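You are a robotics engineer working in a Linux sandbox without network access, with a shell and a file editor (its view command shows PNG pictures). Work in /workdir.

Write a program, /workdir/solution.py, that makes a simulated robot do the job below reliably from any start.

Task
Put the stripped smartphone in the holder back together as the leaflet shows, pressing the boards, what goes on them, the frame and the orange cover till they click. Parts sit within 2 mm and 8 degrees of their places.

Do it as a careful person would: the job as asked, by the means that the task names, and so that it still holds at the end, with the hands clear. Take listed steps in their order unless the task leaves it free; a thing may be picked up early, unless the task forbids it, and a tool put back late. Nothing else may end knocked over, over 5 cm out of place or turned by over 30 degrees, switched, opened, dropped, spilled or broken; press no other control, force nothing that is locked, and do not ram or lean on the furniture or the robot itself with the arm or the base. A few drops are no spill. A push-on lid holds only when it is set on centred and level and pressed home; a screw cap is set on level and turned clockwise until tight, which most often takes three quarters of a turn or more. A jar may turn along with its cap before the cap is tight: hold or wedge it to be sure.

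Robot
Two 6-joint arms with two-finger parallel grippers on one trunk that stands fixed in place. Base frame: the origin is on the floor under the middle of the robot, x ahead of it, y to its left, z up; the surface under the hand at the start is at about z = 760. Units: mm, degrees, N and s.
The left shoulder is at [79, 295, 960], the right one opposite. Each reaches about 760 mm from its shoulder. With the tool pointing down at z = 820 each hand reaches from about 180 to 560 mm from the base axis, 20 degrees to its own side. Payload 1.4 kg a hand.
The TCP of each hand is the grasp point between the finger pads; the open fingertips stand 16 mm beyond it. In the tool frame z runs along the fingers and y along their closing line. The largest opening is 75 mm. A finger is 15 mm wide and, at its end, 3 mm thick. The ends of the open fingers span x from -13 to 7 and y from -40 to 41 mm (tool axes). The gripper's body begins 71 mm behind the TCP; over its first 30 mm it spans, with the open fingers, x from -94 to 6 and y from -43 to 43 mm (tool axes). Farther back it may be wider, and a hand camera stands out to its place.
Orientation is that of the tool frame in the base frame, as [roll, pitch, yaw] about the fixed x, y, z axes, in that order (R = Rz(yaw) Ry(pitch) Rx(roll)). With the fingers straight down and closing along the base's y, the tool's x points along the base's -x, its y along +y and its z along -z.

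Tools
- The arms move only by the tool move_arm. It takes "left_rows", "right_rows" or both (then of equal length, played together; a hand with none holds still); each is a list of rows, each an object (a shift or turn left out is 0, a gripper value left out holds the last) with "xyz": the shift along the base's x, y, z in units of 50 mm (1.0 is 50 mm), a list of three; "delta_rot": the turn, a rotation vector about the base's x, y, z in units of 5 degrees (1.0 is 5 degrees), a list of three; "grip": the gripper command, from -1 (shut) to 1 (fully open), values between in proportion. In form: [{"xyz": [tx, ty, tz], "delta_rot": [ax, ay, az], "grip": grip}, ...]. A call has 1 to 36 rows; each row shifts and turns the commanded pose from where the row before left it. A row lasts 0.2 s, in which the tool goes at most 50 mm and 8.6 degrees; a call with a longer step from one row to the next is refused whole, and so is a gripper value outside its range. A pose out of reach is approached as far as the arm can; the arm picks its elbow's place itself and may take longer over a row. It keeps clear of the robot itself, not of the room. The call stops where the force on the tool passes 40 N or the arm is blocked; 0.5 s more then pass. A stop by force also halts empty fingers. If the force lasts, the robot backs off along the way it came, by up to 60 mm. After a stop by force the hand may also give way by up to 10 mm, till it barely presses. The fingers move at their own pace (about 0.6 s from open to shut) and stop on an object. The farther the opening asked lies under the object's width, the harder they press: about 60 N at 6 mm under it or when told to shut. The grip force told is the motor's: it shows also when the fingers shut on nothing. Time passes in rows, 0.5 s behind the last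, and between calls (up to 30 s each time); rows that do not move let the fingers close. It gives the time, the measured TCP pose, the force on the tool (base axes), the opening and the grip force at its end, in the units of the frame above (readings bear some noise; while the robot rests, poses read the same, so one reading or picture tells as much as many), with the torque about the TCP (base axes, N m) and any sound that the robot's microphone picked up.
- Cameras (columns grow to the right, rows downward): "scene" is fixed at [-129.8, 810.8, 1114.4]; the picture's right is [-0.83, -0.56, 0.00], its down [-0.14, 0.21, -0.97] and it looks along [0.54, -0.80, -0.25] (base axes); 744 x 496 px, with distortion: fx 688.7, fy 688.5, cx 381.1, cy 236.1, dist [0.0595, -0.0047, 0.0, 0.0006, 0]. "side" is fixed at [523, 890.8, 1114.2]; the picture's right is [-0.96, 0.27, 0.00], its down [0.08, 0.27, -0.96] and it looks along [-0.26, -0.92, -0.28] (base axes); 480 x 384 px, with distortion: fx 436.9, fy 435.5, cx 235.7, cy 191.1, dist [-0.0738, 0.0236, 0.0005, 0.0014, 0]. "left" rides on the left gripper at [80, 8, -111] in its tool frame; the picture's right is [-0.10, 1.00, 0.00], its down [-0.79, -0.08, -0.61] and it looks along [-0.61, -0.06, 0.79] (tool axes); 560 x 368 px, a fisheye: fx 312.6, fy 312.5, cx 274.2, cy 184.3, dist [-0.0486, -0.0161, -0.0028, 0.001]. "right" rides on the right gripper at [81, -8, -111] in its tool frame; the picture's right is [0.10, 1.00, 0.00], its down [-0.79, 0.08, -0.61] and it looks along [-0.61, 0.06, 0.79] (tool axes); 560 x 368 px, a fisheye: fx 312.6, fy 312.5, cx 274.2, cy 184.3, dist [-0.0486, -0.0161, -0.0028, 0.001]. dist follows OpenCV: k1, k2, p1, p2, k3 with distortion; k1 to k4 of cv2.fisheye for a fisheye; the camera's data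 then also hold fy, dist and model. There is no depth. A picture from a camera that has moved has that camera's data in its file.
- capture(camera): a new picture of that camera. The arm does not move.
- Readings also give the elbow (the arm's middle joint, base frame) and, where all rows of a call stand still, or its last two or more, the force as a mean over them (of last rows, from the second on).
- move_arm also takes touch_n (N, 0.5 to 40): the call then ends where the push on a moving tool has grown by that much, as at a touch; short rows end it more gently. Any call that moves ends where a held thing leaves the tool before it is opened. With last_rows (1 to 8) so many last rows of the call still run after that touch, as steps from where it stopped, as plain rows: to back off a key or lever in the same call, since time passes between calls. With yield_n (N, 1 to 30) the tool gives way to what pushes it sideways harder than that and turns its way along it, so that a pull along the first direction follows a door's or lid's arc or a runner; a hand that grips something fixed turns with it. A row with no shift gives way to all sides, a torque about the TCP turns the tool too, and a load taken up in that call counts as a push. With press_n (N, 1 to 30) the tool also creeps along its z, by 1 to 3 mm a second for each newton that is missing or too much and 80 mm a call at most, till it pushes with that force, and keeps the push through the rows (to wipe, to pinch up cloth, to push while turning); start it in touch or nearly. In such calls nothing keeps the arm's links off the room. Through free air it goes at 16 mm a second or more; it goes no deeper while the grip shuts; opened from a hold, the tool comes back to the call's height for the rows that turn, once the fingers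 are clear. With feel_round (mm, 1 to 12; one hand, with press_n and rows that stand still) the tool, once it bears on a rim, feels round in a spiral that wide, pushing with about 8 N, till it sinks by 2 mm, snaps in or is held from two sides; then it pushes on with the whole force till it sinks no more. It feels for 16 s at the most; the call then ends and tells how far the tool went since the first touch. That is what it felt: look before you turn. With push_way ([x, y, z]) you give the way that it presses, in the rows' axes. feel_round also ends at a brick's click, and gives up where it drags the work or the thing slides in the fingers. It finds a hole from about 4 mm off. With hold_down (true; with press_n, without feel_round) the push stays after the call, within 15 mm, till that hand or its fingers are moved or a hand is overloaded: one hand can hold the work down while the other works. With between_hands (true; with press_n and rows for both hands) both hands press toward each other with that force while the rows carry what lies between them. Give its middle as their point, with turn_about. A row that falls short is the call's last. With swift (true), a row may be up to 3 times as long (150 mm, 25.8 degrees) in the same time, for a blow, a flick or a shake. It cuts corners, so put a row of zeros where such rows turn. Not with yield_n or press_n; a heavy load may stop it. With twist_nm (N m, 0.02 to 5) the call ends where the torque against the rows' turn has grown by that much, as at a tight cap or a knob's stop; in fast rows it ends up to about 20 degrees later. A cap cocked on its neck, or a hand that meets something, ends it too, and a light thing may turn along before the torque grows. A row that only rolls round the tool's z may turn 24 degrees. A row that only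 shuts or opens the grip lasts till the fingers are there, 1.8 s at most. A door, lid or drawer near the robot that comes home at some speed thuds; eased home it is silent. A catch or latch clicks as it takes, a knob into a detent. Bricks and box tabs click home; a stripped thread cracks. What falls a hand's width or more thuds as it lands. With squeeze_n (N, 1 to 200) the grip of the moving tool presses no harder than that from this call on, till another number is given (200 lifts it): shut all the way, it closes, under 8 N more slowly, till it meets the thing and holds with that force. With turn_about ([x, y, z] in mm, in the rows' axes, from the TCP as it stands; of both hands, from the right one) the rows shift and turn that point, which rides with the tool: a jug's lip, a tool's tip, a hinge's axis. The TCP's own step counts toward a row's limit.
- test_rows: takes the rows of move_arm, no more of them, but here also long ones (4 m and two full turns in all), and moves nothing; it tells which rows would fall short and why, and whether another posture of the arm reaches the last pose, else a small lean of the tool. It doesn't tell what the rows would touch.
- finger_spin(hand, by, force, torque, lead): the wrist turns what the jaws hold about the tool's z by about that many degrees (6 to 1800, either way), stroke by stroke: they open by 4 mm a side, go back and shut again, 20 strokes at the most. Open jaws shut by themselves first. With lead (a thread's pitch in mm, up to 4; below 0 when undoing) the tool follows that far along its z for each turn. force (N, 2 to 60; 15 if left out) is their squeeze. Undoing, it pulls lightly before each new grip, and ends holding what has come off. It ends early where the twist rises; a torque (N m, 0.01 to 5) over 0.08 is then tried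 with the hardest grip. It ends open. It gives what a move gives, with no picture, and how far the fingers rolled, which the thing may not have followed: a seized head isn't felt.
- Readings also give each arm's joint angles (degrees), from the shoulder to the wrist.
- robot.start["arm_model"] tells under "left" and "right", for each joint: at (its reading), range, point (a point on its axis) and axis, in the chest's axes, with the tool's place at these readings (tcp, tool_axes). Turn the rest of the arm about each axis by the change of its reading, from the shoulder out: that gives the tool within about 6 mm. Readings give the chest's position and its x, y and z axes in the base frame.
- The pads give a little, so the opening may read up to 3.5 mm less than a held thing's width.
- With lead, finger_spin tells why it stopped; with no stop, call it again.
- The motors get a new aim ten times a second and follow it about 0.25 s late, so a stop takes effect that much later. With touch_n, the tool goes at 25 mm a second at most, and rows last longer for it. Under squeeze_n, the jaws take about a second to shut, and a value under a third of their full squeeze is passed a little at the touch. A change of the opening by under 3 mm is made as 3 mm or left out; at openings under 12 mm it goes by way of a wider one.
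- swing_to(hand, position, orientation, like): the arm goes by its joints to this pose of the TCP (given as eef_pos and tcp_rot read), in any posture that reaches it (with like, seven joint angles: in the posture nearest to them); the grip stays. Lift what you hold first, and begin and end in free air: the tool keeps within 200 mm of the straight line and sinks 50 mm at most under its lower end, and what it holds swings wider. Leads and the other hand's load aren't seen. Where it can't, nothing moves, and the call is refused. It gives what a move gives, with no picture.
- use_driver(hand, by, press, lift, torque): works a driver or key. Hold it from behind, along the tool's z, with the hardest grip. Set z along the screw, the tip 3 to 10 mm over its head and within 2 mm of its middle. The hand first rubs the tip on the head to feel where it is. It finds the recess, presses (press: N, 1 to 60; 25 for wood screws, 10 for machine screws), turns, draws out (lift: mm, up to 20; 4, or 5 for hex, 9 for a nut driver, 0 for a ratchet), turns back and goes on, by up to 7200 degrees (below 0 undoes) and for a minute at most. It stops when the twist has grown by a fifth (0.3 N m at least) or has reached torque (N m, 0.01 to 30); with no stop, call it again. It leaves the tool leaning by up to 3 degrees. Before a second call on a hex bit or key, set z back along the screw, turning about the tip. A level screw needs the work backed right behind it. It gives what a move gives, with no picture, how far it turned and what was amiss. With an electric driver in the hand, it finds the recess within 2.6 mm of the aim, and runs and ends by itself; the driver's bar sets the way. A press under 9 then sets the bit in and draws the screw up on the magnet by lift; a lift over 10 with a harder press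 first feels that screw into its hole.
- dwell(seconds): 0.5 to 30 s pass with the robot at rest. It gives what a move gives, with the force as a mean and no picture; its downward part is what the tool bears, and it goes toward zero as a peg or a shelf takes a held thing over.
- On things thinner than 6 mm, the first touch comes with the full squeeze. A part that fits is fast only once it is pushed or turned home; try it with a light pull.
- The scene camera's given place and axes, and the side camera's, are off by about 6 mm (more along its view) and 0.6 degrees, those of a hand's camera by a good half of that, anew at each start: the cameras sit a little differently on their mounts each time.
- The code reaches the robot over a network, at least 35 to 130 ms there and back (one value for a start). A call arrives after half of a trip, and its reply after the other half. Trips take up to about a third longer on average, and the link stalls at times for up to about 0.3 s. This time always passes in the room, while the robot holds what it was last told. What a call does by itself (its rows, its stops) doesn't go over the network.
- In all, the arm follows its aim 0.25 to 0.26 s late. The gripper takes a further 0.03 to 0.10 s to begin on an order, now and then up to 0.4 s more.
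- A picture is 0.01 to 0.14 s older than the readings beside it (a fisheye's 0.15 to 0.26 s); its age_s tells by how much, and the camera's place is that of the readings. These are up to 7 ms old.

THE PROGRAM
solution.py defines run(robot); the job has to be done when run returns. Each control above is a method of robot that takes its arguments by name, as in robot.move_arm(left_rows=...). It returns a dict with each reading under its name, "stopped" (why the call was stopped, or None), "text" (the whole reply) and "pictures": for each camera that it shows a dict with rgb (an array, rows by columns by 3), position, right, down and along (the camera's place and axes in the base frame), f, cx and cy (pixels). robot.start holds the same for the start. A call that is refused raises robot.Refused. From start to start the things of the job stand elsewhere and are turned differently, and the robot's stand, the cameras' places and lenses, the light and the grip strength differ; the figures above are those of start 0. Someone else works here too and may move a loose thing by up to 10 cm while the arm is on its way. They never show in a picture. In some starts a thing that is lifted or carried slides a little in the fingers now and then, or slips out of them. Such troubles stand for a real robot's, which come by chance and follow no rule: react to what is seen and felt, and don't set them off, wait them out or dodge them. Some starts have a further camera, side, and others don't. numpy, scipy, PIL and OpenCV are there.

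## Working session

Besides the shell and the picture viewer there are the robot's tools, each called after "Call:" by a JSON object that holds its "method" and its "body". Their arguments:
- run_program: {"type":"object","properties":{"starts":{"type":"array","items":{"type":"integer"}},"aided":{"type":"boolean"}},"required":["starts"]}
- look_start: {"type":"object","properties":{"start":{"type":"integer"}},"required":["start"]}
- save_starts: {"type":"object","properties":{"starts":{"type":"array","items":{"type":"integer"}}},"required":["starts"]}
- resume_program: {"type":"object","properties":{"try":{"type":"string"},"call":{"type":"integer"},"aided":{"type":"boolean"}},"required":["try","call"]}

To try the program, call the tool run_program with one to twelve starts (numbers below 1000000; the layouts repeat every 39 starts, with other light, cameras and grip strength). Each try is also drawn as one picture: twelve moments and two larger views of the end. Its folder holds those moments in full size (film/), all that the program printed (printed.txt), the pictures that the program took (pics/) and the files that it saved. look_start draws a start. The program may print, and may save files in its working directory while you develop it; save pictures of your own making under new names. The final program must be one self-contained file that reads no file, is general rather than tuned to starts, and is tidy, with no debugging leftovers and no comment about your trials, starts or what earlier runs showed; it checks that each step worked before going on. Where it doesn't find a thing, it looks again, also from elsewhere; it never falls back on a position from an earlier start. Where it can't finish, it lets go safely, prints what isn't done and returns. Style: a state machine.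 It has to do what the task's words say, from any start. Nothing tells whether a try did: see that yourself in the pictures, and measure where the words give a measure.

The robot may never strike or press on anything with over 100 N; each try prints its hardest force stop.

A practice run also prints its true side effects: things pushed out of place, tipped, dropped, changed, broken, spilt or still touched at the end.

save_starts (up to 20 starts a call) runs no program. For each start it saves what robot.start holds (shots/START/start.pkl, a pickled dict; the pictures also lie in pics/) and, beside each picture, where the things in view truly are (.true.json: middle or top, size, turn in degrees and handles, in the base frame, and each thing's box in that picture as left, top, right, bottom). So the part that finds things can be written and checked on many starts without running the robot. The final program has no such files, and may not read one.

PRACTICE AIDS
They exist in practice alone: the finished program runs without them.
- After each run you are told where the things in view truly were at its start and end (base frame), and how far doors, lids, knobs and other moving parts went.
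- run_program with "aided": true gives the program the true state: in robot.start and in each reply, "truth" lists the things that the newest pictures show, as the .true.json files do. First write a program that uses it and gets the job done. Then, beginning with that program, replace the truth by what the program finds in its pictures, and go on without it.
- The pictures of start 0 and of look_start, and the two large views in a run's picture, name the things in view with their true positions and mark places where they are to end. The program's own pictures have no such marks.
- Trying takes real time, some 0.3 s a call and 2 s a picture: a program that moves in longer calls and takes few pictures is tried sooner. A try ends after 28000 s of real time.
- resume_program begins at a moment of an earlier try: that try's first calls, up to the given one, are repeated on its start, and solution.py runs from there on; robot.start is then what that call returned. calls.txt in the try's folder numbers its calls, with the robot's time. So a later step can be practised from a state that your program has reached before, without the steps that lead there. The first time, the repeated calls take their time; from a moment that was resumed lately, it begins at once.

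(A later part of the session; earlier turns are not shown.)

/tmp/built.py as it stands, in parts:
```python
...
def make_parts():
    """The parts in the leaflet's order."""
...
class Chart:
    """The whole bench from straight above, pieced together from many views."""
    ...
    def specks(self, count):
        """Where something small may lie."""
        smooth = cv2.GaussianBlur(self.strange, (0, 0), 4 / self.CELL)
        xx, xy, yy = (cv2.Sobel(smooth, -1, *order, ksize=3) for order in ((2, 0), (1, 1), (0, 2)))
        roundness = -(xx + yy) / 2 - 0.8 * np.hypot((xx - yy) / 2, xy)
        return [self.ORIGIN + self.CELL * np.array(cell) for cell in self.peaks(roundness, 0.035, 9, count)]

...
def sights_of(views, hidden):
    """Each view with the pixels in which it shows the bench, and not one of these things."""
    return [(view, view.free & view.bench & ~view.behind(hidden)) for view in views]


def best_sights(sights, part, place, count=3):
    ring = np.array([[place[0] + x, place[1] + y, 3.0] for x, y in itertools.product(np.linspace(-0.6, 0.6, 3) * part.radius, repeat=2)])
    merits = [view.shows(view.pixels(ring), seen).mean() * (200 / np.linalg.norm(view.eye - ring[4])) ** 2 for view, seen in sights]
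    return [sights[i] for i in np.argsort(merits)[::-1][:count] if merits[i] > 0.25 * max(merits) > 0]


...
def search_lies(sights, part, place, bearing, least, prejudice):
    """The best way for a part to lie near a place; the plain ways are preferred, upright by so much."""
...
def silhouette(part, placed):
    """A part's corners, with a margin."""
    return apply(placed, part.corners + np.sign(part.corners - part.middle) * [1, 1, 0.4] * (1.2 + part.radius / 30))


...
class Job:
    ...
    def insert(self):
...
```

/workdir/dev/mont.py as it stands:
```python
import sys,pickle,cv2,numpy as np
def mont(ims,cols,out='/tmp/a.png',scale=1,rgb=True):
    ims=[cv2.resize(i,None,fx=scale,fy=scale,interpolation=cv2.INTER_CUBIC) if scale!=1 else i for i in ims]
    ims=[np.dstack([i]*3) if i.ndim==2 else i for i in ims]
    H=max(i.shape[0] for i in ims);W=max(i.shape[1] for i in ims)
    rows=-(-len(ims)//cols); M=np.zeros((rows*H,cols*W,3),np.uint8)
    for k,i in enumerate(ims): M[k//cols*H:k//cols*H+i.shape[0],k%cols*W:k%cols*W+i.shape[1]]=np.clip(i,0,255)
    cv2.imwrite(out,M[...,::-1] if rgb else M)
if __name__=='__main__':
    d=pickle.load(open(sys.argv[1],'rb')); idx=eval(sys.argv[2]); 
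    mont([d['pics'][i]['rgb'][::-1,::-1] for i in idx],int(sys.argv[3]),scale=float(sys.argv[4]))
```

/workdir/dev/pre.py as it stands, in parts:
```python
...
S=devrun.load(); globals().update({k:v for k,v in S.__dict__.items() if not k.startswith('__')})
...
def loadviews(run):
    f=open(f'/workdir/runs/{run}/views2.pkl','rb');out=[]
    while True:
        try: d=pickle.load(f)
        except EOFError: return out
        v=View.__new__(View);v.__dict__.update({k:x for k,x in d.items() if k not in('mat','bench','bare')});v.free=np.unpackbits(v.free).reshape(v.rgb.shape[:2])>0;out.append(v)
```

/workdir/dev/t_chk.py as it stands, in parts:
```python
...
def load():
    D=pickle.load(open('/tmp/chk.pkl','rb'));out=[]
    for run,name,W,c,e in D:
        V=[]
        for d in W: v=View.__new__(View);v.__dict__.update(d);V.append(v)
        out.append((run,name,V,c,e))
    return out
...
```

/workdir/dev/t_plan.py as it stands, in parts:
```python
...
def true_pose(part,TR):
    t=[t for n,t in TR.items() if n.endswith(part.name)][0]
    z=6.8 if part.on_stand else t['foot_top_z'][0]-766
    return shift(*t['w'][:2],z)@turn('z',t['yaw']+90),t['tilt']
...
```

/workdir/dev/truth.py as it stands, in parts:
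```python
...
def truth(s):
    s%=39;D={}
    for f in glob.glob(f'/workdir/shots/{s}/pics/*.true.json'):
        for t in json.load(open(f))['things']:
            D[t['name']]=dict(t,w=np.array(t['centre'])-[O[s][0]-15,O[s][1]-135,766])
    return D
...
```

```bash
cd /workdir/dev; cat src/35_find.py
```

```text
# ---------------------------------------------------------------- finding parts

def over_mat(points):
    """How far points lie within the mat's outline (negative outside)."""
    x, y = points[..., 0], points[..., 1]
    return np.minimum(np.minimum(x - MAT[0], MAT[1] - x), np.minimum(y - MAT[2], MAT[3] - y))


def over_holder(point, margin=0.0):
    return bool(np.all(np.abs(point[:2]) < np.array(HOLDER[:2]) + margin))


class Drawing:
    """How a part at a pose looks from a place; project gives the pixels of points."""

    def __init__(self, part, placed, eye, project, margin):
        pixels = project(apply(placed, part.points))
        self.corner = np.floor(pixels.min(0)).astype(int) - margin
        self.size = np.ceil(pixels.max(0)).astype(int) + margin + 1 - self.corner
        self.fine = 3 if self.size.max() < 80 else 1
        pixels = np.rint(16 * ((pixels - self.corner + 0.5) * self.fine - 0.5)).astype(np.int32)
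        self.faces = np.zeros(self.size[::-1] * self.fine, np.uint8)      # the face at each spot, counted from one
        sights = apply(inverse(placed), eye) - part.points[part.starts[:-1]]
        for face in np.flatnonzero((sights * part.normals).sum(1) > 0):
            cv2.fillPoly(self.faces, [pixels[part.starts[face]:part.starts[face + 1]]],
                         int(face) + 1 if part.paints[face] else 0, shift=4)

    def painted(self, values, blur):
        """The picture of a row of values for each face, blurred like a camera's."""
        image = np.vstack([0 * values[0], values]).astype(np.float32)[self.faces]
        return cv2.GaussianBlur(cv2.resize(image, self.size, interpolation=cv2.INTER_AREA), (0, 0), blur)


class Backdrop(enum.Enum):
    """What a part is seen against."""
    BENCH, PHONE, ANYTHING = range(3)


def compare(view, seen, part, placed, shifts, backdrop=Backdrop.BENCH):
    """The evidence in a view for a part at a pose moved by each of these shifts, and how much of it is seen.

    It is the mean log odds of its pixels against their showing the backdrop; without one, their mean likeness.
    On the bench, pixels close round it that don't look like the bench speak against it.
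    """
    middle, on_bench = apply(placed, part.middle), backdrop is Backdrop.BENCH
    centre = view.pixels(middle + np.pad(shifts, ((1, 0), (0, 3 - shifts.shape[1]))))
    scale = view.focal[0] / np.linalg.norm(middle - view.eye)
    drawing = Drawing(part, placed, view.eye, view.pixels, round(3 * scale) + 2)
    columns, rows = (start + np.arange(size) for start, size in zip(drawing.corner, drawing.size))
    bare, plain = view.bare if on_bench else (np.full_like(view.shades, 0.7), None)
    ground, ceiling, mat = (layer.take(rows, 0, mode="clip").take(columns, 1, mode="clip") for layer in (bare, view.ceiling, view.mat))
    lit = np.clip((part.normals @ placed[2, :3] - 0.15) / 0.7, 0, 1)[:, None]
    shine = part.looks[:, 3:]
    aside = 0.19 - 0.12 * shine + (0.13 + 0.14 * shine) * cv2.mean(ground)[:3]      # the light on upright faces
    doubt = lit * (0.13 + 0.12 * shine) + (1 - lit) * 0.35 + 0.6 * lit * (1 - lit)
    image = drawing.painted(np.hstack([part.looks[:, :3] * (lit + (1 - lit) * aside), 0 * lit + 1, doubt]), 0.9)
    if over_mat(apply(placed, part.corners)).max() < 1 and over_mat(middle + unit(view.eye - middle)) > over_mat(middle):
        image *= ~mat[..., None]      # it lies behind the mat's edge
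    share = image[..., 3:4]
    expected = tint(np.minimum(image[..., :3] + (1 - share) * ground, ceiling))
    slope = cv2.magnitude(*(cv2.Sobel(expected, -1, *way, ksize=1) for way in ((1, 0), (0, 1))))
    spread = cv2.magnitude((image[..., 4:] + 0.15 * (1 - share)) * np.float32([1, 0.2, 0.14]), 0.3 * slope)
    stride = 1 + int(math.sqrt(share.sum() / 250))
    chosen = (rows[:, None] % stride == 0) & (columns % stride == 0)
    inner = chosen & (share[..., 0] > (0.4 if on_bench else 0.8))
    offsets = np.rint(centre[1:] - centre[0]).astype(int)

    def spots(where):
        v, u = np.nonzero(where)
        return np.ravel_multi_index((rows[v] + offsets[:, 1:], columns[u] + offsets[:, :1]), seen.shape, "clip")

    at = spots(inner)
    change, spread = view.tints.reshape(-1, 3).take(at, 0) - expected[inner], spread[inner]
    shown, count, clutter = seen.take(at), max(inner.sum(), 1), 0
    if backdrop is Backdrop.PHONE:      # the hand shades the phone, and the phone shines
        spread = spread * np.float32([1.5, 1, 1])
        like = 0.45 * np.log(0.1 + likeness(change, spread) / spread.prod(1) / (150 + view.usual.take(at)))
    elif on_bench:
        like = 0.45 * np.log(0.1 + likeness(change, spread) / spread.prod(1) / (150 + 3000 * plain.take(at)))
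        outside = cv2.distanceTransform(np.uint8(share < 0.3), cv2.DIST_L2, 3)
        about = spots(chosen & (outside > 1.5) & (outside < 1.5 + 2.5 * scale))
        clutter = (1.0 if part.small else 0.4) * (seen.take(about) * np.maximum(1 - 3 * plain.take(about), 0)).sum(1)
    else:
        like = likeness(change, spread)
    return ((shown * like).sum(1) - clutter) / count, shown.sum(1) / count


class Chart:
    """The whole bench from straight above, pieced together from many views."""

    CELL, ORIGIN, HEIGHT = 2.0, np.array([-226.0, -380.0]), 4.0

    def __init__(self, sights):
        x, y = np.arange(self.ORIGIN[0], 104, self.CELL), np.arange(self.ORIGIN[1], -self.ORIGIN[1], self.CELL)
        grid = np.stack(np.broadcast_arrays(x[:, None], y[None], self.HEIGHT), -1)
        total, mixed = 1e-9, 0.0
        for view, seen in sights:
            pixels = view.pixels(grid)
            layers = view.colours(pixels, np.dstack([view.tints, view.ceiling, 1 - view.bare[1]]).astype(np.float32))
            weight = view.colours(pixels, np.float32(seen)) * (200 / np.linalg.norm(grid - view.eye, axis=2)[..., None]) ** 6
            total, mixed = total + weight, mixed + weight * layers
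        self.seen = total[..., 0] > 0.002
        mixed = np.float32(mixed / total)
        self.tints, self.ceiling, self.strange = mixed[..., :3], mixed[..., 3:6], mixed[..., 6] * self.seen

    def peaks(self, scores, least, apart, count):
        """The cells with the highest scores."""
        scores, cells = scores.copy(), []
        while len(cells) < count and scores.max() > least:
            cells.append(np.unravel_index(scores.argmax(), scores.shape))
            cv2.circle(scores, tuple(map(int, cells[-1][::-1])), round(apart / self.CELL), -1.0, -1)
        return cells

    def specks(self, count):
        """Where something small may lie."""
        smooth = cv2.GaussianBlur(self.strange, (0, 0), 4 / self.CELL)
        xx, xy, yy = (cv2.Sobel(smooth, -1, *order, ksize=3) for order in ((2, 0), (1, 1), (0, 2)))
        roundness = -(xx + yy) / 2 - 0.8 * np.hypot((xx - yy) / 2, xy)
        return [self.ORIGIN + self.CELL * np.array(cell) for cell in self.peaks(roundness, 0.035, 9, count)]

    def likely_lies(self, part):
        """Where a large part may lie, and at which bearings."""
        paints, scores = {paint for paint in part.paints if paint}, []
        likes = [likeness(self.tints - tint(np.minimum(paint.rgb, self.ceiling)), (0.3, 0.06, 0.045)) for paint in paints]
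        layers = [np.float32(self.seen * (2 * like + self.strange - 1.5)) for like in likes] + [-0.5 * self.strange]
        bearings = np.arange(0, 360 / part.symmetry, 12)
        for bearing in bearings:
            drawing = Drawing(part, turn("z", bearing), 1e5 * UP, lambda points: points[:, 1::-1] / self.CELL, 4)
            masks = [drawing.painted(np.equal(part.paints, paint)[:, None], 0.3) for paint in paints]
            outside = cv2.distanceTransform(np.uint8(sum(masks) < 0.3), cv2.DIST_L2, 3)
            score = sum(cv2.filter2D(layer, -1, mask, anchor=(-drawing.corner).tolist(), borderType=cv2.BORDER_CONSTANT)
                        for layer, mask in zip(layers, masks + [np.float32((outside > 1.5) & (outside < 3.5))]))
            scores.append(score / np.sum(masks))
        return [(self.ORIGIN + self.CELL * np.array(cell), bearings[np.argmax(scores, 0)[cell]])
                for cell in self.peaks(np.max(scores, 0), -0.3, 0.7 * part.radius, 3)]


def levels_at(part, place, reach):
    """The heights of what may bear a part near a place; None stands for leaning on the mat's edge."""
    depth = over_mat(np.asarray(place))
    return ([0.0] * int(depth > -reach) + [TABLE_Z] * int(depth < reach - min(part.half))
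            + [None] * int(-part.radius - reach < depth < reach) + [STAND_Z] * int(part.on_stand and depth > 0))


def resting(part, facing, place, level):
    """The pose of a part with this rotation whose middle is over a place."""
    rotation, corners = facing[:3, :3], part.corners - part.middle
    if level is None:
        beyond = np.array([MAT[0] - place[0], place[0] - MAT[1], MAT[2] - place[1], place[1] - MAT[3]])
        outward = np.array([[-1, 0, 0], [1, 0, 0], [0, -1, 0], [0, 1, 0]])[beyond.argmax()]
        extent, thickness, tilt = (corners @ rotation.T @ outward).max(), (corners @ rotation[2]).max(), 0.0
        for _ in range(4):
            tilt = min(50 * DEG, math.atan2(-TABLE_Z, beyond.max() + extent * math.cos(tilt) - thickness * math.sin(tilt)))
        rotation, level = spin(np.cross(UP, outward), tilt) @ rotation, TABLE_Z
    return shift(place[0], place[1], level - (corners @ rotation[2]).min()) @ pose(rotation) @ shift(*-part.middle)


@dataclass
class Find:
    score: float
    pose: np.ndarray
    level: float


def sights_of(views, hidden):
    """Each view with the pixels in which it shows the bench, and not one of these things."""
    return [(view, view.free & view.bench & ~view.behind(hidden)) for view in views]


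def best_sights(sights, part, place, count=3):
    ring = np.array([[place[0] + x, place[1] + y, 3.0] for x, y in itertools.product(np.linspace(-0.6, 0.6, 3) * part.radius, repeat=2)])
    merits = [view.shows(view.pixels(ring), seen).mean() * (200 / np.linalg.norm(view.eye - ring[4])) ** 2 for view, seen in sights]
    return [sights[i] for i in np.argsort(merits)[::-1][:count] if merits[i] > 0.25 * max(merits) > 0]


def search(sights, part, around, reach, bearings, swing, facing, level, hopeless=-math.inf):
    """The best pose of a part within reach of a place and within a swing of these bearings, and the evidence for it."""
    step = np.clip(min(part.half) / 3, 1.4, 4)
    spread = step * np.arange(-(reach // step), reach // step + 1)
    shifts = np.stack(np.meshgrid(spread, spread), -1).reshape(-1, 2)
    fine = np.stack(np.meshgrid(*[np.linspace(-1, 1, 5)] * 2), -1).reshape(-1, 2)
    around = np.array(around[:2], float)
    for some, slack in ((1 + 2 * part.long, 0.4), (2, 0.2), (4, 0)):
        poses = [resting(part, turn("z", bearing) @ facing, around, level) for bearing in bearings]
        scores, shares = np.array([np.sum([compare(*sight, part, placed, shifts) for sight in sights[:some]], axis=0)
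                                   for placed in poses]).swapaxes(0, 1)
        scores = scores / np.maximum(shares, 0.8) - 0.4 * np.maximum(0.8 - shares, 0)
        bonus = 0.1 * part.on_stand * np.cos(part.symmetry * DEG * np.array([[heading(placed)] for placed in poses]))
        scores += bonus
        i, j = np.unravel_index(scores.argmax(), scores.shape)
        around += shifts[j]
        found = Find(scores[i, j], shift(*shifts[j]) @ poses[i], level)
        if found.score < hopeless - slack:
            break
        bearings, shifts = bearings[i] + swing * np.array([-0.67, 0, 0.67]), step * fine
        step, swing = step / 2.5, swing / 3
    if len(sights) > 1 and found.score > hopeless - 0.25:      # each view may be a little off
        shifts = 1.8 * fine
        scores, shares = np.array([compare(*sight, part, found.pose, shifts) for sight in sights[:4]]).swapaxes(0, 1)
        best = np.arange(len(scores)), (scores - 0.025 * (shifts ** 2).sum(1)).argmax(1)
        share = shares[best].sum()
        found.score = (scores - 0.025 * (shifts ** 2).sum(1))[best].sum() / max(share, 0.8) - 0.4 * max(0.8 - share, 0) + bonus[i, 0]
    depth = over_mat(around)
    if level == 0 and depth < -1.5 or level is None and depth > 2.5 or level == TABLE_Z and depth > 2 - min(*part.half, part.height / 2):
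        found.score -= 0.3      # it couldn't lie so
    found.score -= np.clip(0.01 * (-depth - 20), 0, 0.25)       # few things get far off the mat
    return found


def search_lies(sights, part, place, bearing, least, prejudice):
    """The best way for a part to lie near a place; the plain ways are preferred, upright by so much."""
    best, reach, odd = Find(least, None, None), 5 if part.small else 10, prejudice < math.inf
    for facing, level in itertools.product(part.facings(odd), levels_at(part, place, reach) if sights else []):
        span = 360 / part.symmetry if abs(facing[2, 2]) > 0.5 else 360
        bearings, swing = (np.arange(0, span, 30), 15) if part.speck(odd) else (bearing + np.array([-6, 0, 6]), 3)
        find = search(sights, part, place, reach, bearings, swing, facing, level, best.score)
        find.score -= (prejudice if facing[2, 2] < 0.5 else 0) + min(0.08, prejudice) * (level is None)
        find.score -= min(0.2, 2 * prejudice) * (part.on_stand and level != STAND_Z)
        if DEBUG > 1: print("     ", part.name, place, facing[2, :3], level, round(find.score, 2))  # dev
        best = max(best, find, key=lambda f: f.score)
    return best


def silhouette(part, placed):
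    """A part's corners, with a margin."""
    return apply(placed, part.corners + np.sign(part.corners - part.middle) * [1, 1, 0.4] * (1.2 + part.radius / 30))


def on_stand(part, placed):
    return part.on_stand and bool(abs(placed[2, 3] - STAND_Z) < 1)


SURVEY_ROUNDS = ((0.6, False, math.inf), (0.45, True, math.inf), (-0.4, True, 0.15))


def take_stock(views, parts, hidden, shunned, rounds, near=None):
    """Finds these parts in the views, anywhere or near a place; shunned are (part, place) pairs that have proved wrong.

    Each round has the least score that counts, whether small parts are sought, and the prejudice for upright ones.
    """
    found, hidden = {}, list(hidden)
    for least, small, prejudice in rounds:
        missing = [part for part in parts if part not in found and (small or not part.small)]
        if not missing:
            continue
        sights, offers = sights_of(views, hidden), []
        chart = Chart(sights)
        specks = [(place, 0) for place in chart.specks(len(missing) + 7)]
        for part in missing:
            speck = part.speck(prejudice < math.inf)
            lies = specks * int(speck) + ([] if part.small else chart.likely_lies(part))
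            if near is not None:
                lies = [lie for lie in lies if np.linalg.norm(lie[0] - near) < 15] or [(near, 0)] * int(speck)
            for place, bearing in lies:
                find = search_lies(best_sights(sights, part, place), part, place, bearing, least, prejudice)
                find.score -= 0.3 * sum(other is part and np.linalg.norm(place - at) < 10 for other, at in shunned)
                if DEBUG and find.pose is not None: print(prejudice, part.name, place, round(find.score, 2), find.level, find.pose[2, :3])  # dev
                offers += [(find, part)] * int(find.score > least)
        for find, part in sorted(offers, key=lambda offer: -offer[0].score):
            plumb = apply(find.pose, part.middle) + np.outer(np.arange(-9, 10), UP)
            if part not in found and all(gap_to(plumb, [(other.pose, p.blocks)]) > 1 for p, other in found.items()):
                found[part] = find
                hidden += [silhouette(part, find.pose)] + [apply(find.pose, part.stand_corners)] * on_stand(part, find.pose)
    return found


DEBUG, DUMP = False, []  # dev


def fit_part(views, part, start, information, reaches=(3, 2, 1.5), expected=None):
    sights = [(view, part.edges_from(apply(inverse(start), view.eye))) for view in views]
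    return fit_edges(sights, start, information, reaches, expected)


def lying(placed, rise, tilt):
    """Information matrix of a part that lies on something, with its height and tilt known so well."""
    to_outer = np.kron(np.eye(2), placed[:3, :3])
    return to_outer.T @ certainty((2, 2, rise), (tilt, tilt, 8)) @ to_outer


def lies_flat(placed):
    return np.abs(placed[2, :3]).max() > math.cos(1.5 * DEG)


def lies_plainly(part, placed):
    """Upright and, if it is small, clear of the mat's edge."""
    return placed[2, 2] > math.cos(1.5 * DEG) and (not part.small or over_mat(placed[:3, 3]) > 6)


def fit_lying(views, part, start):
    """The pose of a part on the bench, from a rough one."""
    if not lies_flat(start):
        return fit_part(views, part, start, lying(start, 1.2, 8 if part.small else 3), (4, 3, 2, 1.5)).pose
    flat = fit_part(views, part, start, lying(start, 0.03, 0.05))
    free = flat if part.small else fit_part(views, part, flat.pose, lying(start, 2, 3), (6, 4, 2.5, 1.5))
    return free.pose if free.matched > 1.15 * flat.matched + 5 else flat.pose


def resemblance(views, part, placed):
    """From 0 to 1: how well the pictures' colours match those of a part at a pose."""
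    like, seen = np.sum([compare(view, view.free, part, placed, np.zeros((1, 2)), Backdrop.ANYTHING) for view in views], axis=0)[:, 0]
    return like / (seen + 1e-6)


def best_fit(views, part, expected, information, nudges):
    """The best of several edge fits, begun at these shifts from where a part is expected."""
    fits = [fit_part(views, part, expected @ shift(*nudge), information, (2.5, 1.5, 1.5), expected) for nudge in nudges]
    for fit in fits:
        fit.resemblance = resemblance(views, part, fit.pose)
    return max(fits, key=lambda f: (f.share + 0.1) * (f.resemblance + 0.1) * (1 - 0.01 * apart(expected, f.pose)[0] ** 2))


def blur(view, point):
    """How much less surely a view tells a point's x and y than a steep one does."""
    sight = unit(view.eye - point)
    return 1 + max(0.0, 0.7 / sight[2] - 1) * np.abs(unit(sight[:2]))


def evidence_on_phone(views, part, placed, shifts=np.zeros((1, 3))):
    """How far the views speak for a part on the phone; for a large one, which hides the phone, its looks are enough."""
    evidence = []
    for backdrop, toll in [(Backdrop.PHONE, 0.0)] * (not part.shell) + [(Backdrop.ANYTHING, 0.55)] * (not part.tumbles):
        scores, shares = np.sum([compare(view, view.free, part, placed, shifts, backdrop) for view in views], axis=0)
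        evidence.append(scores / np.maximum(shares, 0.8) - toll)
    return np.max(evidence, axis=0)


def find_on_phone(views, part, expected, reach):
    """A part that lies as expected on the phone, or within reach of there and a little higher; gives its pose and a score."""
    step, swing = np.clip(min(part.half) / 3, 1.3, 3), min(15, 120 / part.radius)
    spread = step * np.arange(-(reach // step), reach // step + 1)
    shifts = np.array(list(itertools.product(spread, spread, (0, 1.2, 2.4, 4))))
    bearings = [bearing for bearing in swing * np.arange(-3, 4) if -180 < bearing * part.symmetry <= 180]
    poses = [expected @ turn("z", bearing) for bearing in bearings]
    scores = np.array([evidence_on_phone(views, part, placed, shifts) for placed in poses])
    starts = [expected]
    for _ in range(3):
        i, j = np.unravel_index(scores.argmax(), scores.shape)
        starts.append(shift(*shifts[j]) @ poses[i])
        scores[max(i - 1, 0):i + 2, np.linalg.norm(shifts - shifts[j], axis=1) < 1.5 * step] = -math.inf
    fits = [fit_part(views, part, start, certainty(1.5, min(8, 100 / part.radius)), (3, 2, 1.5, 1.5)) for start in starts]
    fits.append(fit_part(views, part, expected, certainty((0.3, 0.3, 0.05), (0.1, 0.1, min(2, 15 / part.radius))), (2, 1.5, 1.5)))
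    scores = np.array([evidence_on_phone(views, part, fit.pose)[0] + fit.share for fit in fits])
    favoured = scores[-1] + (0.22 if part.small else 0.08) * (not part.clicks) > scores.max()      # a free fit always matches a little better
    log("  fits", scores, tw(inverse(expected) @ fits[scores.argmax()].pose))  # dev
    return fits[-1 if favoured else scores.argmax()].pose, scores.max()
```

```bash
cd /workdir/dev; grep -n "main cam" /workdir/runs/037_start314/log.txt | cut -c1-200 | head -40; ./pl '037_start314' main 200 | head -60; ls /workdir/runs/037_start314 | head; cat hv.py bv.py
```

```text
18:  found main camera -0.10 0.0 [-185.15  296.78    5.95   67.67   71.75   71.75]
265:== PLAN main camera t 762.6 cpu 73
266:== EXAMINE main camera t 762.6 cpu 73
268:== NEXT main camera t 781.6 cpu 76
269:== SURVEY main camera t 781.6 cpu 76
276:  found main camera -0.26 0.0 [-184.36  275.39    5.95   70.84   66.81   66.81]
277:== NEXT main camera t 817.1 cpu 93
278:== PLAN main camera t 817.1 cpu 93
279:== EXAMINE main camera t 817.1 cpu 93
281:== NEXT main camera t 850.5 cpu 95
282:== SURVEY main camera t 850.5 cpu 95
289:  found main camera -0.38 0.0 [-184.36  314.23    5.95   70.84   66.81   66.81]
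290:== NEXT main camera t 884.5 cpu 110
291:== PLAN main camera t 884.5 cpu 110
292:== EXAMINE main camera t 884.5 cpu 110
294:== NEXT main camera t 917.4 cpu 113
295:== SURVEY main camera t 917.4 cpu 113
302:  found main camera -0.31 0.0 [ -8.25 -86.05   0.     0.     0.    36.7 ]
303:== NEXT main camera t 953.4 cpu 133
304:== PLAN main camera t 953.4 cpu 133
305:== EXAMINE main camera t 953.4 cpu 133
307:== NEXT main camera t 983.5 cpu 135
308:== SURVEY main camera t 983.5 cpu 135
315:  found main camera -0.40 0.0 [-184.76  271.21    5.95   70.84   66.81   66.81]
316:== NEXT main camera t 1019.3 cpu 158
317:== PLAN main camera t 1019.3 cpu 158
318:== EXAMINE main camera t 1019.3 cpu 158
320:== NEXT main camera t 1056.7 cpu 160
321:== SURVEY main camera t 1056.7 cpu 160
328:== NEXT main camera t 1091.3 cpu 181
329:== SURVEY main camera t 1091.3 cpu 181
336:  found main camera -0.38 None [ 97.97 273.59  -4.08   6.19  12.33  53.06]
337:== NEXT main camera t 1142.8 cpu 202
338:== PLAN main camera t 1142.8 cpu 202
339:== EXAMINE main camera t 1142.8 cpu 202
341:== NEXT main camera t 1181.6 cpu 204
342:SKIP main camera
343:== NEXT main camera t 1185.3 cpu 204
560:END t 1898.4 cpu 296.08 setbacks {'vibration motor': 1, 'main camera': 12, 'link strip': 4, 'connector clip': 1}
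037_start314  =EXAMINE =SURVEY =EXAMINE =SURVEY =EXAMINE =SURVEY =EXAMINE =SURVEY =EXAMINE =SURVEY =SURVEY =EXAMINE
calls.txt
film
film.png
log.txt
pics
printed.txt
rec.pkl
solution.py
views2.pkl
"""hv.py RUN x y n..: views cropped round a point of the phone"""
from pre import *
from mont import mont
V={v.n:v for v in loadviews(sys.argv[1])};p=np.array([float(sys.argv[2]),float(sys.argv[3]),23.]);ims=[]
for a in sys.argv[4:]:
    v=V[int(a)];c=v.pixels(p[None])[0];s=np.linalg.norm(v.eye-p)/312*1;k=7*s
    im=cv2.warpAffine(np.clip(v.rgb*1.3,0,255).astype(np.uint8),np.array([[k,0,150-k*c[0]],[0,k,150-k*c[1]]]),(300,300),flags=cv2.INTER_CUBIC)
    cv2.circle(im,(150,150),2,(0,255,0),-1);cv2.putText(im,a,(2,13),0,.5,(255,255,0),1);ims.append(im)
mont(ims,6)
"""bv.py RUN x y n0 n1: all views that show a point of the bench"""
from pre import *
from mont import mont
p=np.array([float(sys.argv[2]),float(sys.argv[3]),3.]);ims=[]
for v in loadviews(sys.argv[1]):
    if not int(sys.argv[4])<=v.n<=int(sys.argv[5]): continue
    c=v.pixels(p[None])[0]
    if not(0<c[0]<560 and 0<c[1]<368): continue
    d=np.linalg.norm(v.eye-p);k=3*d/312
    im=cv2.warpAffine(np.clip(v.rgb*1.3,0,255).astype(np.uint8),np.array([[k,0,130-k*c[0]],[0,k,130-k*c[1]]]),(260,260),flags=cv2.INTER_CUBIC)
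    cv2.circle(im,(130,130),40,(0,255,0),1);cv2.putText(im,f"{v.n} d{d:.0f} el{math.asin((v.eye-p)[2]/d)/DEG:.0f}",(2,13),0,.5,(255,255,0),1);ims.append(im)
mont(ims[:21],7)
```

```bash
cd /workdir/dev; ls ../shots | head -50 | tr '\n' ' '; python - <<'E'
import json,glob
for f in glob.glob('/workdir/shots/2/pics/*scene*.true.json')+glob.glob('/workdir/shots/2/*scene*.true.json'):
    d=json.load(open(f))
    for t in (d if isinstance(d,list) else d.get('things',d)):
        print({k:t[k] for k in t if k in('name','middle','top','turn')})
E
cat aid.py; cat pre.py
```

```text
0 1 10 11 12 13 14 15 16 17 18 19 2 20 21 22 23 24 25 26 27 28 29 3 30 31 32 33 34 35 36 37 38 39 4 5 6 7 8 9 {'name': 'earpiece'}
{'name': 'selfie camera'}
{'name': 'headphone module'}
{'name': 'vibration motor'}
{'name': 'slim battery'}
{'name': 'logic board'}
{'name': 'charging board'}
{'name': 'main camera'}
{'name': 'wide camera'}
{'name': 'shield can'}
{'name': 'sim reader'}
{'name': 'loudspeaker'}
{'name': 'link strip'}
{'name': 'connector clip'}
{'name': 'mid frame'}
{'name': 'rear cover'}
"""dev: Job with a chosen subset of parts and true poses in place of the first survey"""
from pre import *
from t_plan import true_pose
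import traceback
class Aided(Job):
    only=None;cheat=True;limit=2400;most=6
    @property
    def due(s):
        if s.robot.t>s.limit: return None
        return next((p for p in s.bench.parts if p not in s.bench.seated and p not in s.skipped and (s.only is None or p.name.split()[0] in s.only)),None)
    skipped=()
    def setback(s,then):
        if s.part and s.setbacks[s.part]>=s.most and not s.arm.gripped and 'board' not in s.part.name:
            P('SKIP',s.part.name);s.skipped+=(s.part,);s.arm.lift(10) if apply(s.arm.hand,TIP)[2]<45 else 0;return State.NEXT
        return Job.setback(s,then)
    def survey(s):
        if s.surveys or not s.cheat: return Job.survey(s)
        s.surveys=1;TR=truth(devrun.startno())
        for p in s.bench.parts:
            q,tilt=true_pose(p,TR)
            if tilt>60: q=resting(p,q@turn('x',90 if tilt<130 else 180),q[:2,3],q[2,3])
            elif tilt>2: q=resting(p,q,q[:2,3],None)
            s.bench.note(p,q)
        s.doubtful={p for p,q in s.bench.poses.items() if q[2,2]<.999};return State.NEXT
def go(robot,cls=None,**kw):
    job=(cls or Aided)(devrun.Rec(robot));job.__dict__.update(kw)
    try: job.run()
    except Exception: P(traceback.format_exc());print('CRASH',traceback.format_exc()[-300:])
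    P('END t',job.robot.t,'cpu',time.process_time(),'setbacks',{p and p.name:n for p,n in job.setbacks.items() if n});flush()
class Odd(Aided):
    cheat=False
    def __init__(s,robot):
        Aided.__init__(s,robot);TR=truth(devrun.startno());s.only=[]
        for p in s.bench.parts:
            t=[t for n,t in TR.items() if n.endswith(p.name)][0]
            if t['tilt']>9 or p.small and (over_mat(t['w'])<7 or t['tilt']>2): s.only.append(p.name.split()[0])
        P('ODD',s.only)
    def insert(s):
        s.skipped+=(s.part,);P('DONE',s.part.name);s.hold=replace(s.hold,laid=None);return State.LAY_DOWN
import sys; sys.path.insert(0,'/workdir/dev')
import devrun,pickle,time
from truth import truth
S=devrun.load(); globals().update({k:v for k,v in S.__dict__.items() if not k.startswith('__')})
np.set_printoptions(precision=2,suppress=True,linewidth=200)
_f={}
def P(*a):
    if 'log' not in _f: _f['log']=open('log.txt','w')
    print(*[round(x,2) if isinstance(x,float) else x for x in a],file=_f['log'],flush=True)
def tw(m): return to_twist(m)*[1,1,1,57.3,57.3,57.3]
OUT=[]
def flush(n=0):
    if 'v' not in _f: _f['v']=open('views2.pkl','wb')
    while len(OUT)>n: v=OUT.pop(0);pickle.dump({k:x for k,x in v.__dict__.items() if k not in('tints','fit','free','bare','shades','ceiling','mat','bench','usual')}|{'free':np.packbits(v.free),'share':v.fit.share,'matched':v.fit.matched},_f['v'])
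    _f['v'].flush()
def keep(v,job):
    v.tag=(job.arm.name,job.part and job.part.name);v.n=getattr(v,'n',job.robot.n);v.held=job.held if job.arm.gripped else None;v.mount=job.arm.mount;OUT.append(v);flush(3)
    if v.fit.share<.45: P('  (bench share',v.fit.share,v.fit.matched,'call',v.n,')')
S.log,S.keep,S.tw,S.time,S.DEV_CHECK=P,keep,tw,time,False
def loadviews(run):
    f=open(f'/workdir/runs/{run}/views2.pkl','rb');out=[]
    while True:
        try: d=pickle.load(f)
        except EOFError: return out
        v=View.__new__(View);v.__dict__.update({k:x for k,x in d.items() if k not in('mat','bench','bare')});v.free=np.unpackbits(v.free).reshape(v.rgb.shape[:2])>0;out.append(v)
```

```bash
cd /workdir/dev; python - <<'E'
from pre import *
TR=truth(2)
for n,t in TR.items(): print(n,t['w'],t['tilt'])
E
python bv.py 037_start314 -195 0 0 1
```

```text
earpiece [  24. -213.    3.] 0
selfie camera [ -69. -146.    3.] 0
headphone module [-124.  -39.    3.] 0
vibration motor [-165. -139.    3.] 0
slim battery [ -83. -280.    3.] 0
logic board [ 15. 135.  10.] 0
charging board [  30. -135.   10.] 0
main camera [-195.   94.    1.] 43
wide camera [ -75. -211.    3.] 0
shield can [-150.  135.    9.] 0
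sim reader [-150.   15.    9.] 0
loudspeaker [-129.  125.    3.] 0
link strip [-102.  -85.    3.] 0
connector clip [-97. -75.   9.] 0
mid frame [-147.  216.    5.] 0
rear cover [  36. -332.    3.] 6Traceback (most recent call last):
  File "/workdir/dev/bv.py", line 12, in <module>
    mont(ims[:21],7)
    ~~~~^^^^^^^^^^^^
  File "/workdir/dev/mont.py", line 5, in mont
    H=max(i.shape[0] for i in ims);W=max(i.shape[1] for i in ims)
ValueError: max() iterable argument is empty
```

```bash
cd /workdir/dev; python bv.py 037_start314 -195 94 0 900; sed -n 1,30p /workdir/runs/037_start314/log.txt | cut -c1-160; cat /tmp/t309.py
```

```text
== CALIBRATE None t 0 cpu 1
== SURVEY None t 39.8 cpu 4
  found battery 1.57 0.0 [ -82.8  -280.8     0.      0.      0.    -96.01]
  found mid frame 1.47 0.0 [-147.2   217.2     0.      0.      0.   -114.68]
  found rear cover 1.04 None [  33.2  -331.55   -0.07    2.71   -5.72  129.23]
  found link strip 0.92 0.0 [-102.28  -84.88    0.      0.      0.     85.35]
  found charging board 0.75 6.8 [  30.42 -134.98    6.8     0.      0.      3.32]
  found logic board 0.74 6.8 [ 15.2  135.2    6.8    0.     0.    -0.67]
  found sim reader 1.48 6.8 [-150.     15.63    6.8     0.      0.      0.  ]
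  found loudspeaker 1.22 0.0 [-128.96  125.59    0.      0.      0.     83.31]
  found connector clip 1.17 6.8 [-97.06 -75.54   6.8    0.     0.    -1.34]
  found headphone module 1.09 0.0 [-123.96  -38.84    0.      0.      0.     83.31]
  found shield can 0.98 6.8 [-149.32  135.51    6.8     0.      0.      0.  ]
  found vibration motor 0.84 0.0 [-164.82 -139.51    0.      0.      0.      6.7 ]
  found earpiece 0.84 0.0 [  24.48 -213.96    0.      0.      0.    156.71]
  found selfie camera 0.81 0.0 [ -69.55 -146.3     0.      0.      0.     73.41]
  found wide camera 0.64 0.0 [ -75.17 -211.5     0.      0.      0.     13.4 ]
  found main camera -0.10 0.0 [-185.15  296.78    5.95   67.67   71.75   71.75]
== NEXT None t 39.8 cpu 31
== PLAN headphone module t 39.8 cpu 31
  hold ('left', 0, 90, 0) -6.0 (0, 0) False
== PICK headphone module t 39.8 cpu 33
  spot 1.08 [ 0.42  0.05  0.    0.    0.   -2.68]
  near share 0.52 like 0.05 [-0.01 -0.29 -0.   -0.    0.    1.22]
  near share 0.54 like 0.07 [ 0.07  0.05 -0.   -0.    0.   -1.03]
  at grasp 2 [-0.61 -1.16 -0.54  0.06  0.27 -0.27] [47.71 57.81 62.94 60.74 88.99 37.78]
  held share 0.24 like 0.24 [ 0.    0.03  1.99 -1.    0.01 -0.02]
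  shut -1.1 out 1.55 3.0
  near share 0.35 like 0.14 [ 0.16  1.21  0.   -0.    0.    0.43]
  at grasp 1 [ 1.07 -0.42 -0.68  0.1   0.3   0.26] [47.83 57.8  62.93 60.62 88.97 37.79]
import sys; sys.path.insert(0,'/workdir/dev')
from pre import *
V=loadviews('036_start309')[:12]
print([ (v.n,v.tag,v.eye.round().tolist()) for v in V])
parts=make_parts()
S.DEBUG=1
import io,contextlib
buf=io.StringIO()
with contextlib.redirect_stdout(buf):
    F=take_stock(V,parts,[HOLDER_CORNERS,KNOB_CORNERS],[],SURVEY_ROUNDS)
for l in buf.getvalue().splitlines():
    if 'main' in l: print(l)
hidden=[HOLDER_CORNERS,KNOB_CORNERS]+[silhouette(p,f.pose) for p,f in F.items() if p.name!='main camera']
sights=sights_of(V,hidden)
ch=Chart(sights); print(np.array(ch.specks(12)).tolist())
p=[p for p in parts if p.name=='main camera'][0]
S.DEBUG=2
print(search_lies(best_sights(sights,p,(72,294)),p,np.array([72,294.]),0,-2,0.15))
print([(v.n,np.linalg.norm(v.eye-[72,294,0]).round()) for v,_ in best_sights(sights,p,(72,294))])
cv2.imwrite('/tmp/a.png',cv2.resize(np.uint8(255*ch.strange[::-1,::-1]),None,fx=3,fy=3))
```

View /tmp/a.png

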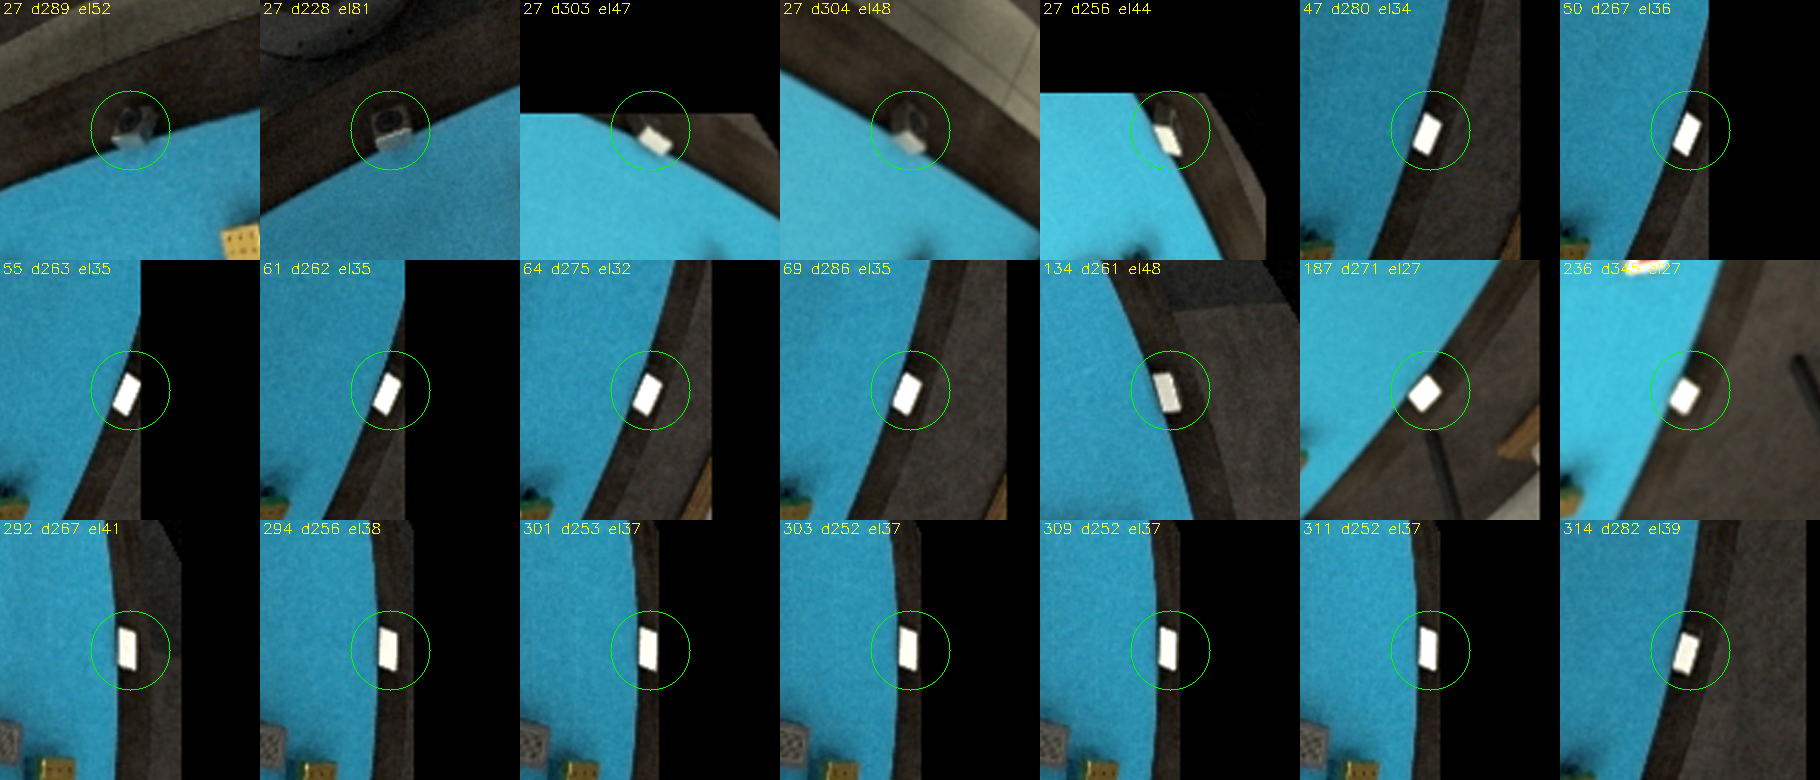

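```bash
cd /workdir/dev; cat > /tmp/t314.py <<'E'
import sys; sys.path.insert(0,'/workdir/dev')
from pre import *
A=loadviews('037_start314')
V=A[:12]
parts=make_parts()
TR=truth(2)
from t_plan import true_pose
hidden=[HOLDER_CORNERS,KNOB_CORNERS]+[silhouette(p,true_pose(p,TR)[0]) for p in parts if p.name!='main camera']
sights=sights_of(V,hidden)
ch=Chart(sights); print(np.array(ch.specks(12)).tolist())
p=[p for p in parts if p.name=='main camera'][0]
S.DEBUG=2
at=np.array([-195,94.])
print(search_lies(best_sights(sights,p,at),p,at,0,-2,0.15))
print([(v.n,np.linalg.norm(v.eye-[*at,0]).round()) for v,_ in best_sights(sights,p,at)])
cv2.imwrite('/tmp/a.png',cv2.resize(np.uint8(255*ch.strange[::-1,::-1]),None,fx=3,fy=3))
E
python /tmp/t314.py; cat src/30_view.py | sed -n 1,175p
```

```text
[[-180.0, 270.0], [-194.0, 94.0], [-180.0, 294.0], [92.0, 270.0], [2.0, 330.0], [14.0, -132.0], [-152.0, 6.0], [-220.0, 200.0], [28.0, -380.0], [-180.0, 318.0], [-22.0, -380.0], [-150.0, 24.0]]
      main camera [-195.   94.] [0. 0. 1.] 0.0 -0.62
      main camera [-195.   94.] [0. 0. 1.] -6.0 -0.43
      main camera [-195.   94.] [0. 0. 1.] None -0.48
      main camera [-195.   94.] [0. 1. 0.] 0.0 -0.79
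      main camera [-195.   94.] [0. 1. 0.] -6.0 -0.45
      main camera [-195.   94.] [0. 1. 0.] None -0.72
      main camera [-195.   94.] [ 0.  0. -1.] 0.0 -0.95
      main camera [-195.   94.] [ 0.  0. -1.] -6.0 -0.76
      main camera [-195.   94.] [ 0.  0. -1.] None -0.75
Find(score=np.float64(-0.42883391570917), pose=array([[   0.99,   -0.12,    0.  , -194.8 ],
       [   0.12,    0.99,    0.  ,   92.81],
       [   0.  ,    0.  ,    1.  ,   -6.  ],
       [   0.  ,    0.  ,    0.  ,    1.  ]]), level=-6.0)
[(27, np.float64(231.0)), (27, np.float64(291.0)), (27, np.float64(307.0))]


# ---------------------------------------------------------------- pictures

MAT_SHADE, TABLE_SHADE, WOOD_SHADE = np.float32([[0.36, 0.92, 1.09], [0.28, 0.24, 0.21], [1.35, 1.0, 0.33]])
BENCH_SPREAD, TINT_CELL = np.float32([[0.14, 0.045, 0.03], [0.08, 0.022, 0.017]])


def tint(shades):
    """Colours as brightness (log), red over green, and green over blue."""
    red, green, blue = np.moveaxis(shades, -1, 0)
    whole = red + green + blue + 0.2
    return np.stack([np.log(whole), (red - green) / whole, (green - blue) / whole], -1)


def likeness(change, spread):
    """From 0 to 1: how little a difference of tints is."""
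    change = change / spread
    return (1 + np.einsum("...i,...i", change, change) / 10) ** -3


def average(image, weight, reach, otherwise):
    """The weighted mean round each pixel, and how much weight there is."""
    both = np.dstack([image * weight[..., None], weight]).astype(np.float32)
    both = cv2.GaussianBlur(cv2.resize(both, None, fx=0.25, fy=0.25, interpolation=cv2.INTER_AREA), (0, 0), reach / 4)
    both = cv2.resize(both, weight.shape[::-1])
    return (both[..., :-1] + 0.02 * otherwise) / (both[..., -1:] + 0.02), both[..., -1:]


@functools.cache
def fisheye_rays(shape, fx, fy, cx, cy, *dist):
    """The line of sight of each pixel."""
    v, u = np.indices(shape)
    flat = np.stack([(u - cx) / fx, (v - cy) / fy], -1)
    angles = np.linspace(0, 1.3, 200)
    angle = np.interp(np.linalg.norm(flat, axis=2), angles * np.polyval([*dist[::-1], 1], angles ** 2), angles)
    return np.float32(np.dstack([unit(flat) * np.sin(angle)[..., None], np.cos(angle)]))


class View:
    """A picture with its lens and its camera's pose."""

    def __init__(self, picture):
        self.rgb = picture["rgb"]
        self.focal = np.array([picture["f"], picture.get("fy", picture["f"])])
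        self.centre = np.array([picture["cx"], picture["cy"]])
        self.dist = np.array(picture.get("dist", np.zeros(5)), float)
        self.fisheye = picture.get("model") == "fisheye"
        axes = np.array([picture["right"], picture["down"], picture["along"]]).T
        self.camera = pose(Rotation.from_matrix(axes).as_matrix(), picture["position"])
        self.free = np.zeros(self.rgb.shape[:2], bool)
        self.free[4:-4, 4:-4] = True
        self.q = self.opening = self.hand = self.target = None

    def ceiling(self):
        """The brightest colour that each pixel can show, with the mat as the standard of light."""
        image, balance = self.rgb.astype(np.float32), np.ones(3, np.float32)
        mat = (blueness(image) > 0.9) & self.free
        if mat.sum() < 200:
            mat = self.free
        else:
            for channel, ratio in ((1, 2.3), (2, 1.19)):        # an overexposed mat is restored from its red
                shown = image[..., channel]
                image[..., channel] = np.where(shown > 247, np.maximum(shown, ratio * image[..., channel - 1]), shown)
            balance = (np.median(image[mat][:, 1] / image[mat][:, 2]) / 0.84) ** np.float32([-1, 0, 1])
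        light = (image * balance)[..., 1:].mean(2, keepdims=True)
        return np.float32(255 * balance / (average(light, mat, 24, np.median(light[mat]))[0] + 1))

    def shades(self):
        return self.rgb * self.ceiling / 255

    def tints(self):
        return tint(self.shades)

    def bare(self):
        """The colours of the bench without the things on it, and how much the picture is like that (0 to 1)."""
        mat, fits = self.mat, []
        for colour, region in ((MAT_SHADE, mat), (TABLE_SHADE, ~mat), (WOOD_SHADE, ~mat & self.area(*WOOD_AREA))):
            colour = np.minimum(colour, self.ceiling)
            for slack in (2.2, 1.0):
                weight = likeness(self.tints - tint(colour), slack * BENCH_SPREAD) ** 3 * (region & self.free & self.bench)
                colour, support = average(self.shades, weight, 14, colour)
            fits.append((colour, cv2.GaussianBlur(weight, (0, 0), 2) + support[..., 0]))
        (blue, _), (table, table_support), (wood, wood_support) = fits
        beyond = np.where((table_support > wood_support)[..., None], table, wood)
        blend = ((self.shades - beyond) * (blue - beyond)).sum(2) / ((blue - beyond) ** 2).sum(2)
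        near = cv2.blur(np.float32(mat), (7, 7))
        colours = beyond + (blue - beyond) * np.clip(blend, near > 0.99, near > 0.01)[..., None]
        flank = (cv2.blur(np.float32(self.area(shift(z=TABLE_Z), MAT)), (5, 5)) > 0.01) | (near > 0.01)      # the mat's dark side
        plain = []
        for expected in (colours, 0.3 * blue + 0.1 * beyond):
            change = self.tints - tint(expected)
            change[..., 0] *= np.where(change[..., 0] < 0, np.where(near > 0.99, 0.45, 0.25), 1)      # it may lie in a shadow
            plain.append(likeness(change, BENCH_SPREAD * (1.6 if plain else 1)))
        return colours, np.maximum(plain[0], 0.5 * plain[1] * (flank & (near < 0.99)))

    def usual(self):
        """How common each pixel's tint is on the holder and the phone."""
        cells = np.clip(np.rint((self.tints - (-1.6, -0.5, -0.4)) / TINT_CELL).astype(int), 0, 47)
        cells = np.ravel_multi_index(np.moveaxis(cells, -1, 0), (48,) * 3)
        counts = np.bincount(cells[self.free & self.area(*HOLDER_AREA)], minlength=48 ** 3).reshape((48,) * 3)
        return (78 / TINT_CELL.prod() / (counts.sum() + 1) * gaussian_filter(np.float32(counts), (3, 1, 1))).take(cells)

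    def mat(self):
        return self.area(*MAT_AREA)

    def bench(self):
        """The pixels that show where parts may lie."""
        return self.area(*BENCH_AREA) & ~self.area(*LEAFLET_AREAS[0]) & ~self.area(*LEAFLET_AREAS[1])

    def area(self, plane, bounds):
        """The pixels of a hand's camera that show a rectangle in a plane."""
        camera = inverse(plane) @ self.camera
        x, y, z = np.moveaxis(fisheye_rays(self.free.shape, *self.focal, *self.centre, *self.dist) @ np.float32(camera[:3, :3].T), -1, 0)
        span = -camera[2, 3] / np.minimum(z, -1e-6)
        x, y = camera[0, 3] + span * x, camera[1, 3] + span * y
        return (span > 0) & (x > bounds[0]) & (x < bounds[1]) & (y > bounds[2]) & (y < bounds[3])

    def behind(self, solids):
        """The pixels behind these small convex things."""
        mask = np.zeros(self.free.shape, np.uint8)
        for points in solids:
            if (unit(points - self.eye) @ self.camera[:3, 2]).max() > 0.3:
                cv2.fillConvexPoly(mask, cv2.convexHull(np.rint(self.pixels(points)).astype(np.int32)), 1)
        return mask > 0

    @property
    def eye(self):
        return self.camera[:3, 3]

    def lens(self, points):
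        """Pixels of points in the camera's frame."""
        k, flat, depth = self.dist, points[..., :2], points[..., 2:]
        if self.fisheye:
            radius = np.linalg.norm(flat, axis=-1, keepdims=True) + 1e-9
            angle = np.minimum(np.arctan2(radius, depth), 1.3)
            a2 = angle * angle
            flat = flat * angle * (1 + a2 * (k[0] + a2 * (k[1] + a2 * (k[2] + a2 * k[3])))) / radius
        else:
            flat = np.clip(flat / np.maximum(depth, 1e-3), -1.2, 1.2)
            r2 = (flat * flat).sum(-1, keepdims=True)
            flat = flat * (1 + r2 * (k[0] + r2 * k[1]))
        return flat * self.focal + self.centre

    def pixels(self, points):
        return self.lens(apply(inverse(self.camera), points))

    def shows(self, pixels, seen=None):
        rows, columns = self.free.shape
        u = np.clip(np.rint(pixels[..., 0]).astype(int), 0, columns - 1)
        v = np.clip(np.rint(pixels[..., 1]).astype(int), 0, rows - 1)
        return (self.free if seen is None else seen)[v, u]

    def colours(self, pixels, image=None):
        flat = pixels.astype(np.float32).reshape(-1, pixels.shape[-2], 2)
        image = self.rgb.astype(np.float32) if image is None else image
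        parts = [cv2.remap(image, flat[i:i + 30000], None, cv2.INTER_LINEAR) for i in range(0, len(flat), 30000)]
        return np.concatenate(parts).reshape(*pixels.shape[:-1], -1)

    def plan(self, x, y, z):
        """Colours on a level grid (rows x, columns y), and where they are seen."""
        pixels = self.pixels(np.stack(np.broadcast_arrays(x[:, None], y[None], z), -1))
        return self.colours(pixels), self.shows(pixels)

    def hide_hand(self, mount, margin, cargo=()):
        """Leaves out what the fingers, and any convex things in them, cover."""
        hidden = np.zeros(self.free.shape, np.uint8)
        fingers = [finger_corners(self.opening, side) for side in (-1, 1)]
```

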